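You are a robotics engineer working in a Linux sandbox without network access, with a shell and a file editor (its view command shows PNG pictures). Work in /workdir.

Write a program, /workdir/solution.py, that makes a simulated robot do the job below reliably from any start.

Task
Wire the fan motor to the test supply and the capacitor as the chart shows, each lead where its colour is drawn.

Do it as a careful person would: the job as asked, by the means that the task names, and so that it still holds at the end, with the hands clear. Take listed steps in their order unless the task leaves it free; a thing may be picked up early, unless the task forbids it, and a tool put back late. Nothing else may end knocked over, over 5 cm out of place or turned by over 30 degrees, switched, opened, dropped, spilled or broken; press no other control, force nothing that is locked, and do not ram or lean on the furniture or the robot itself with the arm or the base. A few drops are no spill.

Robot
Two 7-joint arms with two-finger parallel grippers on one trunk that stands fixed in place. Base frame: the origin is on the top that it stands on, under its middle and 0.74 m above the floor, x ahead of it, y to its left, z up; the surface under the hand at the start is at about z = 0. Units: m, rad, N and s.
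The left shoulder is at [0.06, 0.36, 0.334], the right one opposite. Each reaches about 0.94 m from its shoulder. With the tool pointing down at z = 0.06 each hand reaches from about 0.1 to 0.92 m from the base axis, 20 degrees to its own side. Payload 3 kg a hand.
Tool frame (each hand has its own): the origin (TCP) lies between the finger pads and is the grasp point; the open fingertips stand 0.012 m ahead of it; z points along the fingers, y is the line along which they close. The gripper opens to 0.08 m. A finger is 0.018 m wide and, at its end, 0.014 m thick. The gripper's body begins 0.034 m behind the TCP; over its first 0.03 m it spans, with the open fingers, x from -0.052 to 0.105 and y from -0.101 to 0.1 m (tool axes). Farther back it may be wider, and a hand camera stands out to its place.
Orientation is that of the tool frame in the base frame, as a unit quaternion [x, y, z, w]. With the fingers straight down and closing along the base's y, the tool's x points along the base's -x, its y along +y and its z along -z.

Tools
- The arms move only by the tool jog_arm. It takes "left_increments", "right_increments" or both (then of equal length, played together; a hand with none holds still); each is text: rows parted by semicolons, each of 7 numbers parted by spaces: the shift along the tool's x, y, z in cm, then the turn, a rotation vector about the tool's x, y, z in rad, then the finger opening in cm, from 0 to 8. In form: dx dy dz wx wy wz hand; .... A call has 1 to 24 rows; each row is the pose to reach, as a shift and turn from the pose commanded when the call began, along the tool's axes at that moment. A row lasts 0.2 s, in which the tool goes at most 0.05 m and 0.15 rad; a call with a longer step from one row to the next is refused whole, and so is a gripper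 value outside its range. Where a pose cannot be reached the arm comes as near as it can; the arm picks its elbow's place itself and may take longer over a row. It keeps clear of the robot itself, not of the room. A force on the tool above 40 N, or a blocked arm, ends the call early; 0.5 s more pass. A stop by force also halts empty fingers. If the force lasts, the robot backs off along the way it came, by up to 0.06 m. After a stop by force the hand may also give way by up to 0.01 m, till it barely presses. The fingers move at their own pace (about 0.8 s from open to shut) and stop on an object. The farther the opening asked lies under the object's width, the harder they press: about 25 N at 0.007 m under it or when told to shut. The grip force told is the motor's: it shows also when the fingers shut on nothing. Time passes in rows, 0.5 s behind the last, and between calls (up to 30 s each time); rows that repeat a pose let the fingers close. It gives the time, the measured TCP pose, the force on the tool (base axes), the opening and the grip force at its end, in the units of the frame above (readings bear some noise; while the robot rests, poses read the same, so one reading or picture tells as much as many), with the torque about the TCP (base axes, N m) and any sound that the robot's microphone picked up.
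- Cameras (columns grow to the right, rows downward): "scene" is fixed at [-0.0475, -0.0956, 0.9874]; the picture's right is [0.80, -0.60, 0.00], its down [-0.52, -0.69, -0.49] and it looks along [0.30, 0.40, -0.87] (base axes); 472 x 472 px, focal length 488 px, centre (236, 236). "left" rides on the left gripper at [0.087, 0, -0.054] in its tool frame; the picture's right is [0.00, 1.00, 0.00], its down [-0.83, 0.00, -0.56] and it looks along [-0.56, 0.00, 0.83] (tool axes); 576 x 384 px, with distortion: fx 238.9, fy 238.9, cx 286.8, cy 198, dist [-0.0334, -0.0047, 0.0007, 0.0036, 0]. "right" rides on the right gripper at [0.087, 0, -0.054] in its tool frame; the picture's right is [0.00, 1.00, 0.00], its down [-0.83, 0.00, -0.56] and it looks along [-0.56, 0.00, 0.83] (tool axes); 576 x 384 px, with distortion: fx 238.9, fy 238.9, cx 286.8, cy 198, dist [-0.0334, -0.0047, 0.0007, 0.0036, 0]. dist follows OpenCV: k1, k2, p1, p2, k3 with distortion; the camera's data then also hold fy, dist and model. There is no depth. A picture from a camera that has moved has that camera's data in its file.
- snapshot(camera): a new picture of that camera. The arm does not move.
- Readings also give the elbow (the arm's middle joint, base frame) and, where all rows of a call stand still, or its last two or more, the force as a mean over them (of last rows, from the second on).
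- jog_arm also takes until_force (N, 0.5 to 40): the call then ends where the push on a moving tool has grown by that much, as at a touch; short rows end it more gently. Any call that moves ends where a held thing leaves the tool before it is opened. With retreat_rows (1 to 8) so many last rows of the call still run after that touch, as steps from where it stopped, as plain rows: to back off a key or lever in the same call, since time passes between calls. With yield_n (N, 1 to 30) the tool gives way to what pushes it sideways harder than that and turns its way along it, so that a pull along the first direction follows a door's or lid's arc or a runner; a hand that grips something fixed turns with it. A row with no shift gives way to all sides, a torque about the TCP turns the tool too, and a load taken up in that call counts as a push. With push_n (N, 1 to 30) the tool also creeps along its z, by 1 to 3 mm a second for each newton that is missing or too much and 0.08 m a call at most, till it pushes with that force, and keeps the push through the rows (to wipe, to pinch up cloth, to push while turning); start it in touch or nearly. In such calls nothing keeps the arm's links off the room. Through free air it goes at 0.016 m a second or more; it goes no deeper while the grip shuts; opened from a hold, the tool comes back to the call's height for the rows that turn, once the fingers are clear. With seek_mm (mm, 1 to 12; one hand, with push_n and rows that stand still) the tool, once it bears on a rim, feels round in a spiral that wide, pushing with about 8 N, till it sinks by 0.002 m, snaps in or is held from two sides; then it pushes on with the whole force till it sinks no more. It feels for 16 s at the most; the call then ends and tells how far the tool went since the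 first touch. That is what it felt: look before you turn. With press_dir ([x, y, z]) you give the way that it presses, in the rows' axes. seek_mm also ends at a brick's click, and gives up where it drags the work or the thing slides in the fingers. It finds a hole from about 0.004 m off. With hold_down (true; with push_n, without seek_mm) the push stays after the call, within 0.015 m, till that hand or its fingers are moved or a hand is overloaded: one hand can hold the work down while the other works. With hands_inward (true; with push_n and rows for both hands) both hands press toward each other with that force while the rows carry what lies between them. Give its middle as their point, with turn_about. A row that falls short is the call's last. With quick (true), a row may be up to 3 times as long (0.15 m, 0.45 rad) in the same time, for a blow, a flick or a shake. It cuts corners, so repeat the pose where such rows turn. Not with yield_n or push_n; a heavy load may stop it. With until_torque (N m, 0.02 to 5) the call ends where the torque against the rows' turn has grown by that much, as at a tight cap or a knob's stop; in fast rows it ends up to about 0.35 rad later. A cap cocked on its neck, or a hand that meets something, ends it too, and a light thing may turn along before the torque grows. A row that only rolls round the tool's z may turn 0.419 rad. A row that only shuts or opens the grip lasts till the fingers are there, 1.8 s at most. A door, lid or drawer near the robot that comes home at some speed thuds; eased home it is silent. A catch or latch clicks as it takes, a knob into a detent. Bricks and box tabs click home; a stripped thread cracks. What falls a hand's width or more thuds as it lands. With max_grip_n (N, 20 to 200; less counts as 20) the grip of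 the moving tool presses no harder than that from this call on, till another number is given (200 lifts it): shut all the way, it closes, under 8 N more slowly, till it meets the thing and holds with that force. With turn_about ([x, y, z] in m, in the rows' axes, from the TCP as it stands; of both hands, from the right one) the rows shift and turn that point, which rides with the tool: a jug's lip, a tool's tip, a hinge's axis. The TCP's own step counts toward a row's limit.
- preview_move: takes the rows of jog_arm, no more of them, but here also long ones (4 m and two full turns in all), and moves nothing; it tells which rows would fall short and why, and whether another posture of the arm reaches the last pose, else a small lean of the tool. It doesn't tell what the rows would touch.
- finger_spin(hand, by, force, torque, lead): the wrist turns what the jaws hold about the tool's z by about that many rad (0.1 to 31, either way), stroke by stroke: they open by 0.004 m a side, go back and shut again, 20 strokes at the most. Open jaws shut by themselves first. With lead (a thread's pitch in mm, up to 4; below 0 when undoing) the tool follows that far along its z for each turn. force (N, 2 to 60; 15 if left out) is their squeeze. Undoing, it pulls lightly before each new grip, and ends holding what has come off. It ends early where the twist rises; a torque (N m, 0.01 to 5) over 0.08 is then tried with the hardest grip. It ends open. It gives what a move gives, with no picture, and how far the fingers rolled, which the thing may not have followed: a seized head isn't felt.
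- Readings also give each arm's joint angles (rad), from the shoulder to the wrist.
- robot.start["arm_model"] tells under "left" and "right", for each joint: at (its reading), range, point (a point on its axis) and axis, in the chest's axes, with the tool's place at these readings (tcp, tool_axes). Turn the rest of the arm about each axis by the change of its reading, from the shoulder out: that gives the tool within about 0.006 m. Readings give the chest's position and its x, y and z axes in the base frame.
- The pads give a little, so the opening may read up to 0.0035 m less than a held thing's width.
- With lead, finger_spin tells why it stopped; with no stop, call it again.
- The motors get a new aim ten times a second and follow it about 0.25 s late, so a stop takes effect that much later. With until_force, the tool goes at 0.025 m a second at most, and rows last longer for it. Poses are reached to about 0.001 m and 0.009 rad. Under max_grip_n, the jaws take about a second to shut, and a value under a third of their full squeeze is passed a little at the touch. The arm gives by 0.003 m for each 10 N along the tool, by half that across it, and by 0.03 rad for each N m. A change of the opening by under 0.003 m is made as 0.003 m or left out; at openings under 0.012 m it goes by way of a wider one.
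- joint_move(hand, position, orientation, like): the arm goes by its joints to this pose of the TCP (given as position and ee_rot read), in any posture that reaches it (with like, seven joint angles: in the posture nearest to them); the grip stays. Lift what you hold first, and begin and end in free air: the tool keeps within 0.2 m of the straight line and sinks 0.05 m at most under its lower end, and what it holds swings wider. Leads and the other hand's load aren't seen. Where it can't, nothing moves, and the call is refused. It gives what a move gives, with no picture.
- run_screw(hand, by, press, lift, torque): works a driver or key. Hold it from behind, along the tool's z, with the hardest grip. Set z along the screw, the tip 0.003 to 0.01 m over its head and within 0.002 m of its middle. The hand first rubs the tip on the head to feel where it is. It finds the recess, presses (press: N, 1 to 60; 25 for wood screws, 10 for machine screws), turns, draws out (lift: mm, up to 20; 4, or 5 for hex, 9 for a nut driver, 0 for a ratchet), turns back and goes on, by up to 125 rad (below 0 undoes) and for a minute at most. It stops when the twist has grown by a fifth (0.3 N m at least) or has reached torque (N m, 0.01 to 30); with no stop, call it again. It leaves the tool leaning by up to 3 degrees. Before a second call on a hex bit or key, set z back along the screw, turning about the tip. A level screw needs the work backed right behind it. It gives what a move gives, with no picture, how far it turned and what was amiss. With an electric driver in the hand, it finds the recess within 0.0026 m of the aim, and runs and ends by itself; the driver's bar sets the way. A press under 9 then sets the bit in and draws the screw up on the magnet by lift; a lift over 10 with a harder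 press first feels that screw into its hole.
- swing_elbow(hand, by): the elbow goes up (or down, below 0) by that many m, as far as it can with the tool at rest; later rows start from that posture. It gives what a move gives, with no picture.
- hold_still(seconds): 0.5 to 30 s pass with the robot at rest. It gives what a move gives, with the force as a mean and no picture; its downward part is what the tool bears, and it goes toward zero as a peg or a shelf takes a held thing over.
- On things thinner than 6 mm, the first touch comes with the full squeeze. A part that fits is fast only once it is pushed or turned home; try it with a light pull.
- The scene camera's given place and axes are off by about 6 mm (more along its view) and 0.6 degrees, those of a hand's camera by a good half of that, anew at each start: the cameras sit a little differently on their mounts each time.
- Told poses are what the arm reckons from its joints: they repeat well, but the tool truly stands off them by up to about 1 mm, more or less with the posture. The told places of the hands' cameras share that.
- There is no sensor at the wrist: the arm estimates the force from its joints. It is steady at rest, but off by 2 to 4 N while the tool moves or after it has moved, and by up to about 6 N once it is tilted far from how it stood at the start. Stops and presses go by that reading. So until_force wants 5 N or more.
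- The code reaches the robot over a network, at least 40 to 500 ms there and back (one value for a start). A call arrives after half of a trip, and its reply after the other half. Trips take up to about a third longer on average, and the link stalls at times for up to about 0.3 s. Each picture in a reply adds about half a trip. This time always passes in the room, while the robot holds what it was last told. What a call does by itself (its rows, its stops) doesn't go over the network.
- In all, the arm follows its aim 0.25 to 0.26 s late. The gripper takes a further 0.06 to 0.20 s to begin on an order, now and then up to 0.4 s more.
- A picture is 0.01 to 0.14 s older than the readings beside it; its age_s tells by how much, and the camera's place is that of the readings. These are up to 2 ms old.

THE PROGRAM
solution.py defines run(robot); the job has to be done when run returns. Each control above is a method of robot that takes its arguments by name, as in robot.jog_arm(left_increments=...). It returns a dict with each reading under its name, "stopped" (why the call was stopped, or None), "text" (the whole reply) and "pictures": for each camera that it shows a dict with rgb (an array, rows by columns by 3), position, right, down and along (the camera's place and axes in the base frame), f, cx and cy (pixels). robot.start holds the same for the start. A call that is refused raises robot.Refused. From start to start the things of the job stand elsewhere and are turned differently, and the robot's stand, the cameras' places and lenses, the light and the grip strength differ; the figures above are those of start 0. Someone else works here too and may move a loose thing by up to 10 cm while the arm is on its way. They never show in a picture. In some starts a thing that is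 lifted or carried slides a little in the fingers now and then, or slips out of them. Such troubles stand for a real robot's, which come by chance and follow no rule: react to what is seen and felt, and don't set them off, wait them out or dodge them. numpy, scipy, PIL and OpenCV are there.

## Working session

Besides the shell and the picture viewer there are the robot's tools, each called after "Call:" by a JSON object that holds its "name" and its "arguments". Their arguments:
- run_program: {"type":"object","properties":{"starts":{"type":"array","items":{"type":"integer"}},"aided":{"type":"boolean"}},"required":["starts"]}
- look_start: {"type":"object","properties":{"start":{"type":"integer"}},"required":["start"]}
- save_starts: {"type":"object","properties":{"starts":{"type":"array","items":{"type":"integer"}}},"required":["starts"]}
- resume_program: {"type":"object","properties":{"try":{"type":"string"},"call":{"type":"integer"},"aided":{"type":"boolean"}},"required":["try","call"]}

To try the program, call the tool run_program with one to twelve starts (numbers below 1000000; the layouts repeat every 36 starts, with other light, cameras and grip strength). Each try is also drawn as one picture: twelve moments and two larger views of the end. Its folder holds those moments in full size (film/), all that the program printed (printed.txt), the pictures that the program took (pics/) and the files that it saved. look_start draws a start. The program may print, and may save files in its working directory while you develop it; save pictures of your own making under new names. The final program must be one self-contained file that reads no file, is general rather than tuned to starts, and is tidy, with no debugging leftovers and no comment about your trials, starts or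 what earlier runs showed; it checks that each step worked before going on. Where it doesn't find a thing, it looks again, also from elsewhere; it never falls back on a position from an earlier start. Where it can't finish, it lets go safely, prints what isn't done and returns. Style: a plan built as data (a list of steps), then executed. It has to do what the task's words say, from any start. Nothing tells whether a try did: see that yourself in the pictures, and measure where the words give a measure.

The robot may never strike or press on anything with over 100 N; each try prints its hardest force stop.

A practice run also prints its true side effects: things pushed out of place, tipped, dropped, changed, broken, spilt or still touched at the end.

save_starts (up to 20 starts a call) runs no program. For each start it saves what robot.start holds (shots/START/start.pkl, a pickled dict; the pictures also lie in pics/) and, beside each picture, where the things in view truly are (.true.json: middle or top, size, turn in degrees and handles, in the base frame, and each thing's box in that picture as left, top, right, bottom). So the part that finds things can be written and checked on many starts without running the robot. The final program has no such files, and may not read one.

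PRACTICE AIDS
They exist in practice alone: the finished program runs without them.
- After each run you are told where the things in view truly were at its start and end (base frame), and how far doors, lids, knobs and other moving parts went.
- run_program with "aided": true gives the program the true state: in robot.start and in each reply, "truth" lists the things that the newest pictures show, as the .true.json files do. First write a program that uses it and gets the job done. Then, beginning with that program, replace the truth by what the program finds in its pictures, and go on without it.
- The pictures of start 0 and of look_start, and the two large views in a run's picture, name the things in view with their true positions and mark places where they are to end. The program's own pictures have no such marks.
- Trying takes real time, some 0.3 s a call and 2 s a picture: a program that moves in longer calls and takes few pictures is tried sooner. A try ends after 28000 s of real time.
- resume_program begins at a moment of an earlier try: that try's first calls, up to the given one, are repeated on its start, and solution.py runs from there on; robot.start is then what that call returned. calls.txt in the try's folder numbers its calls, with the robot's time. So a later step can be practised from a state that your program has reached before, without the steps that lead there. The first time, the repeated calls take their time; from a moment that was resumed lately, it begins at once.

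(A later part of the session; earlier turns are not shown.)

```bash
cd /workdir && ls && wc -l src/*.py && cat src/core.py src/motion.py
```

```text
bak
my
pics
runs
shots
solution.py
src
start0
  219 src/bench.py
  234 src/core.py
  144 src/leads.py
  298 src/motion.py
  113 src/panels.py
  262 src/plan.py
  155 src/task.py
  106 src/vision.py
 1531 total
from collections import namedtuple
from contextlib import contextmanager

import cv2
import numpy as np
from scipy import ndimage
from scipy.linalg import block_diag
from scipy.optimize import least_squares
from scipy.sparse.csgraph import dijkstra
from scipy.spatial.transform import Rotation

PI = np.pi
EX, EY, EZ = np.eye(3)
DOWN = np.diag([-1.0, 1.0, -1.0])
HANDS = ("left", "right")


class Trouble(Exception):
    """A step did not work out."""


# ---------------------------------------------------------------- geometry

def turn(axis, angle):
    """Rotation matrices about base axis 0, 1 or 2."""
    angle = np.asarray(angle, float)
    i, j = (axis + 1) % 3, (axis + 2) % 3
    out = np.zeros(angle.shape + (3, 3))
    out[..., axis, axis] = 1
    out[..., i, i] = out[..., j, j] = np.cos(angle)
    out[..., j, i] = np.sin(angle)
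    out[..., i, j] = -np.sin(angle)
    return out


def unit(v):
    return v / np.linalg.norm(v, axis=-1, keepdims=True)


def norm(v):
    return np.linalg.norm(v, axis=-1)


def heading(angle):
    return np.array([np.cos(angle), np.sin(angle), 0.0])


def wrap(angle):
    return (angle + PI) % (2 * PI) - PI


def tool_axes(yaw, pitch=0.0, roll=0.0):
    """The tool's axes with the camera looking along yaw; pitch leans the fingers that way."""
    return turn(2, yaw) @ turn(0, roll) @ turn(1, -pitch) @ DOWN


def angle_between(a, b):
    return np.arccos(np.clip((np.einsum("...ij,...ij", a, b) - 1) / 2, -1, 1))


def grid(*spans):
    return np.stack(np.meshgrid(*spans, indexing="ij"), -1).reshape(-1, len(spans))


def between(first, second, share):
    """The pose that lies a share of the way from one (position, axes) to another."""
    spin = Rotation.from_matrix(first[1].T @ second[1]).as_rotvec()
    return first[0] + (second[0] - first[0]) * share, first[1] @ Rotation.from_rotvec(spin * share).as_matrix()


def shifted(pose, shift):
    return pose[0] + shift, pose[1]


def withdrawn(pose, distance):
    return shifted(pose, -distance * pose[1][:, 2])


class Box:
    """An obstacle given by two corners in its own frame; with round_about, the cylinder about that axis within them."""

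    def __init__(self, low, high, origin=(0, 0, 0), axes=np.eye(3), round_about=None):
        low, high = np.array(low, float), np.array(high, float)
        self.axes, self.round_about = axes, round_about
        self.middle = np.asarray(origin) + axes @ (low + high) / 2
        self.half = (high - low) / 2

    def distance(self, points):
        local = np.abs((points - self.middle) @ self.axes)
        d = local - self.half
        if self.round_about is not None:
            k = self.round_about
            d = np.stack([d[..., k], np.hypot(local[..., k - 1], local[..., k - 2]) - self.half[k - 1]], -1)
        out = np.maximum(d, 0)
        return np.sqrt(np.einsum("...i,...i", out, out)) + np.minimum(d.max(-1), 0)

    def hides(self, eye, points):
        rays = (points - eye) @ self.axes + 1e-9
        hits = (np.array([-self.half, self.half])[:, None] - (eye - self.middle) @ self.axes) / rays
        return np.maximum(hits.min(0).max(1), 0) < np.minimum(hits.max(0).min(1), 1)


# ---------------------------------------------------------------- the arms

# Link lengths (a, d, alpha) of the right arm; the left one is its mirror image.
LINKS = [(0, 0, 0), (0, 0, -PI / 2), (0, 0.316, PI / 2), (0.0825, 0, PI / 2),
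         (-0.0825, 0.384, -PI / 2), (0, 0, PI / 2), (0.088, 0, PI / 2)]
SIGNS = np.array([1, 1, 1, -1, 1, -1, 1.0])
OFFSETS = np.array([0, 0, 0, 0, 0, PI, PI / 4])
WRIST_TO_TCP = 0.207
FLANGE = turn(2, 3 * PI / 4)

# Balls (link, x, y, z, radius) that fill the arm; link 0 is the foot, link 8 the tool, its fingers last.
BALLS = np.array(
    [(0, 0, 0, z, 0.083) for z in (-0.304, -0.269, -0.234, -0.209)]
    + [(0, -0.09, 0.035, -0.3, 0.065), (0, -0.09, -0.035, -0.3, 0.065), (0, -0.06, 0, -0.264, 0.065),
       (1, 0, 0, -0.17, 0.06), (1, 0, 0, -0.12, 0.06), (1, 0, -0.04, -0.06, 0.055),
       (1, 0, -0.03, 0, 0.06), (1, 0, -0.075, 0, 0.056),
       (2, 0, 0, 0.03, 0.06), (2, 0, 0, 0.075, 0.056), (2, 0, -0.06, 0.04, 0.055),
       (2, 0, -0.12, 0, 0.06), (2, 0, -0.17, 0, 0.06),
       (3, 0, 0, -0.1, 0.06), (3, 0, 0, -0.06, 0.055), (3, 0.04, 0.03, -0.03, 0.05),
       (3, 0.08, 0.06, 0, 0.055), (3, 0.08, 0.02, 0, 0.055),
       (4, 0, 0, 0.02, 0.055), (4, 0, 0, 0.06, 0.055), (4, -0.04, 0.04, 0.03, 0.05),
       (4, -0.08, 0.06, 0, 0.055), (4, -0.08, 0.095, 0, 0.06),
       (5, 0, 0, -0.22, 0.06), (5, 0, 0.05, -0.18, 0.045), (5, 0, 0.08, -0.14, 0.033),
       (5, 0, 0.085, -0.11, 0.033), (5, 0, 0.09, -0.08, 0.033), (5, 0, 0.095, -0.05, 0.033),
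       (5, 0, 0.03, 0, 0.05), (5, 0, 0.082, 0, 0.05),
       (6, 0, 0, 0, 0.048), (6, 0.04, 0, 0, 0.045), (6, 0.088, 0.048, 0, 0.045),
       (6, 0.088, 0.02, 0, 0.047), (6, 0.088, -0.015, 0, 0.047),
       (7, 0, 0, 0.07, 0.047), (7, 0.035, 0.035, 0.08, 0.028), (7, 0.05, 0.05, 0.083, 0.022)]
    + [(8, 0, y, -0.056, 0.021) for y in (-0.078, -0.05, 0.05, 0.078)]
    + [(8, x, y, -0.04, 0.005) for x in (-0.014, 0.014) for y in (-0.05, -0.025, 0, 0.025, 0.05)]
    + [(8, x, y, -0.04, 0.005) for x in (-0.006, 0.006) for y in (-0.092, 0.092)]
    + [(8, x, y, -0.06, 0.009) for x in (-0.011, 0.011) for y in (-0.091, 0.091)]
    + [(8, 0, y, -0.082, 0.026) for y in (-0.075, -0.04, 0.04, 0.075)]
    + [(8, 0, 0, -0.078, 0.031), (8, 0.055, 0, -0.076, 0.01), (8, 0.092, 0, -0.062, 0.013)]
    + [(8, x, y, z, 0.004) for x, z in ((0.095, -0.053), (0.083, -0.061)) for y in (-0.009, 0.009)]
    + [(8, x, y, z, 0.003) for x, z in ((-0.033, -0.047), (-0.049, -0.047), (-0.049, -0.072)) for y in (-0.015, 0.015)]
    + [(8, 0, s * y, z, r) for y, z, r in ((0.007, 0.003, 0.009), (0.012, -0.012, 0.01), (0.014, -0.026, 0.011))
       for s in (-1, 1)])
BALL_LINK = BALLS[:, 0].astype(int)
RADII = BALLS[:, 4]
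FINGER = np.arange(len(BALLS)) >= len(BALLS) - 6
TOOL = BALL_LINK == 8
INNER, OUTER = (BALL_LINK > 0) & (BALL_LINK < 5 + (BALLS[:, 3] < -0.06)), BALL_LINK >= 5
# For the balls of one arm that can meet, the distance at which they touch.
TOUCH = np.array([[ra + rb if a <= 2 or b - a >= 3 else -1 for b, rb in zip(BALL_LINK[OUTER], RADII[OUTER])]
                  for a, ra in zip(BALL_LINK[INNER], RADII[INNER])])


def ball_places(opening):
    local = BALLS[:, 1:4].copy()
    local[FINGER, 1] += np.sign(local[FINGER, 1]) * opening / 2
    return local


def gaps(a, b):
    """Distances between two sets of points, for many postures at once."""
    square = (a * a).sum(-1)[..., None] + (b * b).sum(-1)[..., None, :] - 2 * a @ np.swapaxes(b, -1, -2)
    return np.sqrt(np.maximum(square, 0))


class Arm:
    """Kinematics of one arm."""

    def __init__(self, hand, start):
        model = start["arm_model"][hand]
        self.mirror = np.array([1, -1 if hand == "left" else 1, 1.0])
        self.shoulder = np.array(start["chest position"]) + model["point"][1]
        self.range = np.array(model["range"])

    def frames(self, q):
        q = np.atleast_2d(q) * SIGNS + OFFSETS
        axes, points = [np.broadcast_to(np.eye(3), (len(q), 3, 3))], [np.zeros((len(q), 3))]
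        for i, (a, d, alpha) in enumerate(LINKS):
            r = axes[-1] @ turn(0, alpha)
            points.append(points[-1] + r[:, :, 0] * a + r[:, :, 2] * d)
            axes.append(r @ turn(2, q[:, i]))
        points.append(points[-1] + axes[-1][:, :, 2] * WRIST_TO_TCP)
        axes.append(axes[-1] @ FLANGE * self.mirror)
        return self.shoulder + np.stack(points, 1) * self.mirror, np.stack(axes, 1) * self.mirror[:, None]

    def pose(self, q):
        points, axes = self.frames(q)
        return (points[0, -1], axes[0, -1]) if np.ndim(q) == 1 else (points[:, -1], axes[:, -1])

    def balls(self, q, opening):
        points, axes = self.frames(q)
        return points[:, BALL_LINK] + (axes[:, BALL_LINK] @ ball_places(opening)[:, :, None])[..., 0]

    def slack(self, q):
        """How far the joints are from their stops."""
        return np.minimum(q - self.range[:, 0], self.range[:, 1] - q).min(-1)

    def postures(self, position, axes, count=90):
        """The joint angles that reach a pose, sampled along the last joint."""
        axes = self.mirror[:, None] * axes * self.mirror
        t7 = np.linspace(self.range[6, 0] + 0.05, self.range[6, 1] - 0.05, count) + OFFSETS[6]
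        r6 = axes @ FLANGE.T @ turn(2, -t7) @ turn(0, -PI / 2)
        home = axes[:, 2] * WRIST_TO_TCP + LINKS[6][0] * r6[:, :, 0] - (position - self.shoulder) * self.mirror
        upper, lower, crank = LINKS[2][1], LINKS[4][1], LINKS[3][0]
        l1, l2 = np.hypot(upper, crank), np.hypot(lower, crank)
        u = np.einsum("nji,nj->ni", r6, home)
        with np.errstate(invalid="ignore"):
            t4 = (np.arccos((l1 ** 2 + l2 ** 2 - norm(home) ** 2) / (2 * l1 * l2))
                  + np.arctan2(upper, crank) + np.arctan2(lower, crank) - 2 * PI)
            side = np.sign(crank - crank * np.cos(t4) - upper * np.sin(t4))
            rise = np.arcsin((crank * np.sin(t4) - upper * np.cos(t4) - lower) / np.hypot(u[:, 0], u[:, 1]))
        found = []
        for t6 in (rise, PI - rise):
            t6 = (t6 - np.arctan2(u[:, 1], u[:, 0]) + 1.2) % (2 * PI) - 1.2
            r56 = turn(0, PI / 2) @ turn(2, t6)
            v = np.einsum("nij,nj->ni", r56, u)
            t5 = np.arctan2(-v[:, 1] * side, v[:, 0] * side)
            r3 = r6 @ np.swapaxes(turn(0, PI / 2) @ turn(2, t4) @ turn(0, -PI / 2) @ turn(2, t5) @ r56, 1, 2)
            for s in (1, -1):
                found.append(np.stack([np.arctan2(s * r3[:, 1, 2], s * r3[:, 0, 2]),
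                                       s * np.arccos(np.clip(r3[:, 2, 2], -1, 1)),
                                       np.arctan2(s * r3[:, 2, 1], -s * r3[:, 2, 0]), t4, t5, t6, t7], 1))
        q = (np.vstack(found) - OFFSETS) * SIGNS
        return q[self.slack(q) > 0]

    def follow(self, q, position, axes):
        """Moves postures by the shortest way to a pose near by; tells which of them get there."""
        for step in range(5):
            points, frames = self.frames(q)
            miss = np.c_[position - points[:, -1],
                         0.2 * Rotation.from_matrix(axes @ np.swapaxes(frames[:, -1], 1, 2)).as_rotvec()]
            hinges = frames[:, 1:8, :, 2] * SIGNS[:, None] * self.mirror[1]
            jacobian = np.concatenate([np.cross(hinges, points[:, -1:] - points[:, 1:8]), 0.2 * hinges], -1)
            if step < 4:
                square = np.swapaxes(jacobian, 1, 2) @ jacobian + 1e-5 * np.eye(6)
                q = q + np.clip((jacobian @ np.linalg.solve(square, miss[..., None]))[..., 0], -0.2, 0.2)
        return q, norm(miss) < 0.001


# ---------------------------------------------------------------- moving

POLE = Box((-0.022, -0.022, 0), (0.022, 0.022, 1.0), round_about=2)
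POLE_BASE = [Box((-0.057, -0.057, 0), (0.057, 0.057, 0.085), round_about=2), Box((-0.13, -0.034, 0.075), (0.086, 0.034, 0.115))]
KEEP_OFF = 0.021  # the gap that the controller keeps between parts of the robot
PARKED = {"left": np.array([-0.8, -0.45, 0, 1.9, 0, 1.5, 0]), "right": np.array([0.0, -0.45, 0, 1.9, 0, 1.5, 0])}
CABLE_LAYER = 0.04  # empty hands travel above the cables
BARRED, TOUCHING = 100.0, 3.5


def other(hand):
    return HANDS[hand == "left"]


class Body:
    """The robot: its readings, its room to move, and its motions. One arm works while the other is parked."""

    def __init__(self, robot):
        self.robot = robot
        self.state = robot.start
        self.arms = {hand: Arm(hand, robot.start) for hand in HANDS}
        self.opening = {hand: self.width(hand) for hand in HANDS}
        self.resting = {hand: self.arms[hand].balls(self.joints(hand), 0.08)[0] for hand in HANDS}
        self.furniture, self.clutter = [], []
        self.random = np.random.default_rng(1)

    def joints(self, hand):
        return np.array(self.state[hand + "_joint angles"])

    def pose(self, hand):
        return np.array(self.state[hand + "_position"]), Rotation.from_quat(self.state[hand + "_ee_rot"]).as_matrix()

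    def width(self, hand):
        return self.state[hand + "_gripper_width"]

    def room(self, points, floor=0.0):
        """How far points are from the bench and what stands on it."""
        return np.min([points[..., 2] - floor] + [box.distance(points) for box in POLE_BASE + self.furniture + self.clutter], 0)

    def tool_clearance(self, poses, opening):
        """For each pose of a hand: the gap to the robot's feet and pole beyond what must be kept, and to the room."""
        points = np.array([position + ball_places(opening)[TOOL] @ axes.T for position, axes in poses])
        feet = np.vstack([balls[BALL_LINK == 0] for balls in self.resting.values()])
        own = np.minimum((gaps(points, feet) - np.tile(RADII[BALL_LINK == 0], 2)).min(2), POLE.distance(points))
        return (own - RADII[TOOL]).min(1) - KEEP_OFF, (self.room(points, -0.02 * FINGER[TOOL]) - RADII[TOOL]).min(1)

    def clearance(self, hand, q, opening, floor=0.0):
        """The same two gaps for postures of an arm, ball by ball."""
        balls = self.arms[hand].balls(q, opening)
        bulky, foot, moving, far = RADII > 0.011, BALL_LINK == 0, BALL_LINK > 1, BALL_LINK > 3
        still, sizes = np.vstack([self.resting[other(hand)][bulky], balls[0, foot]]), np.r_[RADII[bulky], RADII[foot]]
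        own, room = np.ones((2,) + balls.shape[:2])
        own[:, moving] = POLE.distance(balls[:, moving]) - RADII[moving]
        own[:, far] = np.minimum(own[:, far], (gaps(balls[:, far], still) - sizes).min(2) - RADII[far])
        own[:, OUTER] = np.minimum(own[:, OUTER], (gaps(balls[:, INNER], balls[:, OUTER]) - TOUCH).min(1))
        room[:, moving] = self.room(balls[:, moving], floor) - RADII[moving]
        return own - KEEP_OFF, room

    def strain(self, hand, q):
        """A cost for how near the arm's links come to stops and obstacles."""
        own, room = (gap[:, ~TOOL].min(1) for gap in self.clearance(hand, q, 0.02))
        slack = self.arms[hand].slack(q)
        cost = 2 * np.exp(-own.clip(0) / 0.012) + 2 * np.exp(-room.clip(0) / 0.015) + 3 * np.exp(-slack.clip(0) / 0.1)
        return cost + BARRED * ((own < 0) | (room < 0.005) | (slack < 0.04))

    def postures(self, hand, pose, count=14):
        """Some easy and unlike postures for a pose."""
        q = self.arms[hand].postures(*pose, 64)
        if not len(q):
            return q
        cost, chosen = self.strain(hand, q), []
        for i in np.argsort(cost):
            if cost[i] < BARRED and len(chosen) < count and all(norm(q[i] - q[j]) > 0.45 for j in chosen):
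                chosen.append(i)
        return q[chosen]

    def track(self, hand, q, poses):
        """The paths of postures as the tool passes through the poses, and which of them are lost on the way."""
        paths, lost = [], np.zeros(len(q), bool)
        for pose in poses:
            last = q
            q, there = self.arms[hand].follow(q, *pose)
            lost |= ~there | (np.abs(q - last).max(1) > 0.6)
            paths.append(q)
        return np.stack(paths, 1), lost

    def crowding(self, hand, paths, free, leeway):
        """How hard paths press on their bounds, from 0 to TOUCHING and beyond; the tool counts at its free poses only."""
        arm, q = self.arms[hand], paths.reshape(-1, 7)
        counted = np.resize(free, len(q))[:, None]
        spaces = [np.where(counted | ~TOOL, gap, 1) for gap in self.clearance(hand, q, 0.013)]
        spaces += [np.where(counted, leeway(*arm.pose(q)), 1), 0.1 * (q - arm.range[:, 0]), 0.1 * (arm.range[:, 1] - q)]
        return np.logaddexp(0, TOUCHING - np.hstack(spaces) / 0.004).reshape(paths.shape[:-1] + (-1,))

    def thread(self, hand, poses):
        """A rough path of postures through poses; it passes over those that are out of reach."""
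        layers = {i: self.arms[hand].postures(*pose, 72) for i, pose in enumerate(poses) if i % 2 or i in (0, len(poses) - 1)}
        paths, totals, passed = None, None, []
        for i, q in layers.items():
            if not len(q):
                continue
            costs = 2 * np.minimum(self.strain(hand, q), 15)
            if passed:
                sums = totals + 40 * gaps(q, paths[:, -1]) ** 2 / (i - passed[-1])
                paths, totals = np.concatenate([paths[sums.argmin(1)], q[:, None]], 1), sums.min(1) + costs
            else:
                paths, totals = q[:, None], costs
            passed.append(i)
        return np.array([np.interp(np.arange(len(poses)), passed, joint) for joint in paths[totals.argmin()].T]).T

    def ease(self, hand, poses, free, leeway):
        """A path of postures that keeps off its bounds, and strictly to the poses that are not free; and its cost."""
        path = self.thread(hand, poses)
        places, frames = (np.array(part) for part in zip(*poses))
        weights = np.repeat(np.where(free[:, None], [30, 3], [1500, 300]), 3, 1)
        steps = np.diff(np.eye(len(path)), axis=0)
        smooth = np.kron(40 * steps.T @ steps, np.eye(7))
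        best = (np.inf, path, BARRED)
        for count in range(24):
            path[~free] = self.arms[hand].follow(path[~free], places[~free], frames[~free])[0]
            paths = path + 1e-5 * np.eye(8, 7, -1)[:, None]
            position, axes = self.arms[hand].pose(paths.reshape(-1, 7))
            spin = Rotation.from_matrix(axes @ np.tile(frames, (8, 1, 1)).swapaxes(1, 2)).as_rotvec()
            astray = np.c_[position - np.tile(places, (8, 1)), spin].reshape(8, -1, 6) * weights
            misses = np.concatenate([astray, self.crowding(hand, paths, free, leeway)], -1)
            total = (misses[0] ** 2).sum() + path.ravel() @ smooth @ path.ravel()
            if total < best[0]:
                gain, worst = best[0] - total, np.abs(misses[0]).max()
                best = (total, path, worst + total / 50 + BARRED * (worst > TOUCHING - 0.5 or np.abs(steps @ path).max() > 0.5))
                if gain < 0.01 * total:
                    break
            slopes = np.moveaxis(misses[1:] - misses[0], 0, 1) / 1e-5
            curve = block_diag(*slopes @ slopes.swapaxes(1, 2)) + smooth + (1 + count) * np.eye(path.size)
            step = np.linalg.solve(curve, (slopes @ misses[0, ..., None]).ravel() + smooth @ path.ravel())
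            path = path - step.reshape(-1, 7) * min(1, 0.3 / np.abs(step).max())
        return best[1:]

    def find_path(self, hand, begin, goal, tries):
        """Joint-space waypoints for an empty hand between two postures, or None."""
        arm, ends = self.arms[hand], np.array([begin, goal])
        wanted = np.array([[0.016], [0.02], [0.012]])

        def margins(q):
            return np.array([gap.min(1) for gap in self.clearance(hand, q, self.width(hand), CABLE_LAYER)] + [0.1 * arm.slack(q)])

        def free(q):
            away = np.abs(q[:, None] - ends).max(2) * 0.04 - 0.003
            return (margins(q) > np.minimum((at_ends[:, None] + away).min(2), wanted)).all(0)

        def passable(a, b):
            q = np.linspace(a, b, int(np.abs(b - a).max() / 0.04) + 2)
            points = arm.pose(q)[0]
            line = np.linspace(points[0], points[-1], len(q))
            return norm(points - line).max() < 0.12 and points[:, 2].min() > line[:, 2].min() - 0.04 and free(q).all()

        def grow(tree, target):
            """Extends a tree toward a posture, as far as the way is free."""
            nodes, parents = tree
            i = int(np.argmin(norm(np.array(nodes) - target)))
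            step = (target - nodes[i]) * min(1, 0.4 / (norm(target - nodes[i]) + 1e-9))
            q = nodes[i] + np.linspace(0, 1, 8)[1:, None] * step
            count = np.cumprod(free(q)).sum()
            if count > 1:
                nodes.append(q[count - 1])
                parents.append(i)
            return count

        def branch(nodes, parents):
            chain = [len(nodes) - 1]
            while chain[-1]:
                chain.append(parents[chain[-1]])
            return [nodes[i] for i in chain]

        at_ends = margins(ends)
        if passable(begin, goal):
            return [goal]
        trees = [([begin], [0]), ([goal], [0])]
        for tree, end in zip(trees, ends):
            for q in self.track(hand, end[None], [shifted(arm.pose(end), 0.03 * i * EZ) for i in (1, 2, 3)])[0][0]:
                grow(tree, q)
        for n in range(tries):
            first, second = trees[::1 if n % 2 else -1]
            if n % 4 < 2:
                target = begin + (goal - begin) * self.random.random() + self.random.normal(size=7) * (0.25 + n / tries)
            else:
                target = first[0][int(len(first[0]) * self.random.random() ** 0.5)] + self.random.normal(size=7) * 0.25
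            if grow(first, np.clip(target, arm.range[:, 0] + 0.06, arm.range[:, 1] - 0.06)) > 1:
                while grow(second, first[0][-1]) == 7:
                    if norm(second[0][-1] - first[0][-1]) < 1e-6:
                        return self.shorten(branch(*trees[0])[::-1] + branch(*trees[1])[1:], passable)[1:]
        return None

    def shorten(self, path, passable):
        for _ in range(100):
            if len(path) < 3:
                break
            i = self.random.integers(1, len(path) - 1)
            if passable(path[i - 1], path[i + 1]):
                del path[i]
                continue
            moved = path[i] + ((path[i - 1] + path[i + 1]) / 2 - path[i]) * self.random.random(7)
            if passable(path[i - 1], moved) and passable(moved, path[i + 1]):
                path[i] = moved
        return path

    def swing(self, hand, q):
        """Goes by the joints to a posture; tells whether the robot took the order."""
        position, axes = self.arms[hand].pose(q)
        try:
            self.state = self.robot.joint_move(hand=hand, position=position.tolist(), like=q.tolist(),
                                               orientation=Rotation.from_matrix(axes).as_quat().tolist())
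        except self.robot.Refused as why:
            print("DBG refused", hand, q.round(2).tolist(), self.joints(hand).round(2).tolist(), np.min(self.clearance(hand, q, 0.013), 2).round(3).ravel().tolist(), why)
            return False
        if np.abs(self.joints(hand) - q).max() > 0.35: print("DBG swing off", hand, (self.joints(hand) - q).round(2))
        if self.state["stopped"]:
            raise Trouble(f"the {hand} arm was stopped: {self.state['stopped']}")
        return True

    def travel(self, hand, goal):
        """Goes round the obstacles to a posture. A leg that the robot refuses is gone in short steps."""
        for _ in range(3):
            begin = self.joints(hand)
            path = self.find_path(hand, begin, goal, 200)
            if path is None:
                legs = [self.find_path(hand, *ends, 700) for ends in ((begin, PARKED[hand]), (PARKED[hand], goal))]
                if None in legs:
                    break
                path = legs[0] + legs[1]
            for q in path:
                begin = self.joints(hand)
                if not self.swing(hand, q):
                    self.sweep(hand, np.linspace(begin, q, int(norm(q - begin) / 0.15) + 2)[1:], 25)
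                if np.abs(self.joints(hand) - q).max() > 0.4:
                    break
            else:
                return
        print("DBG noway", hand, self.joints(hand).round(3).tolist(), goal.round(3).tolist(), self.width(hand))
        raise Trouble(f"the {hand} arm found no way")

    def sweep(self, hand, path, force):
        """Takes the tool gently along a path of postures; the arm is set right where it drifts from them."""
        for part in np.array_split(path, -(-len(path) // 5)):
            there = self.glide(hand, *map(self.arms[hand].pose, part), until_force=force)
            print("DBG sweep", there, (self.joints(hand) - part[-1]).round(2), self.pose(hand)[0].round(3), self.state["stopped"])
            if self.state["stopped"]:
                raise Trouble(f"the {hand} hand was held up on its way")
            if not there or np.abs(self.joints(hand) - part[-1]).max() > 0.25:
                self.swing(hand, part[-1])

    def park(self, hand):
        if norm(self.pose(hand)[0] - self.arms[hand].pose(PARKED[hand])[0]) > 0.02:
            self.travel(hand, PARKED[hand])
        self.resting[hand] = self.arms[hand].balls(self.joints(hand), 0.08)[0]

    @contextmanager
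    def alone(self, hand):
        """For planning: takes the other arm as parked."""
        idle = other(hand)
        kept, self.resting[idle] = self.resting[idle], self.arms[idle].balls(PARKED[idle], 0.08)[0]
        yield
        self.resting[idle] = kept

    def go(self, hand, goal):
        """Takes an empty hand to a posture, with the other one out of the way."""
        self.park(other(hand))
        self.travel(hand, goal)

    def effort(self, hand, q):
        return norm((q - self.joints(hand)) * [1, 1, 1, 1, 0.7, 0.7, 0.5])

    def rows(self, hand, poses):
        here, axes = self.pose(hand)
        rows = [np.r_[(p - here) @ axes * 100, Rotation.from_matrix(axes.T @ r).as_rotvec(), self.opening[hand] * 100]
                for p, r in poses]
        return {hand + "_increments": "; ".join(" ".join(f"{value:.4f}" for value in row) for row in rows)}

    def jog(self, hand, poses, **options):
        """Plays poses, given in the base frame, as the rows of one call."""
        self.state = self.robot.jog_arm(**self.rows(hand, poses), **options)
        return self.state

    def glide(self, hand, *poses, step=0.02, until_force=15):
        """Moves the tool in straight lines through poses, until it is held up; tells whether it got there."""
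        rows = []
        for first, second in zip((self.pose(hand),) + poses, poses):
            count = int(max(norm(second[0] - first[0]), angle_between(second[1], first[1]) / 6) / step) + 1
            rows += [between(first, second, (i + 1) / count) for i in range(count)]
        for i in range(0, len(rows), 24):
            if self.jog(hand, rows[i:i + 24], until_force=until_force)["stopped"]:
                break
        return norm(self.pose(hand)[0] - poses[-1][0]) < 0.0025 and angle_between(self.pose(hand)[1], poses[-1][1]) < 0.04

    def grip(self, hand, opening):
        self.opening[hand] = opening
        self.jog(hand, [self.pose(hand)])
```

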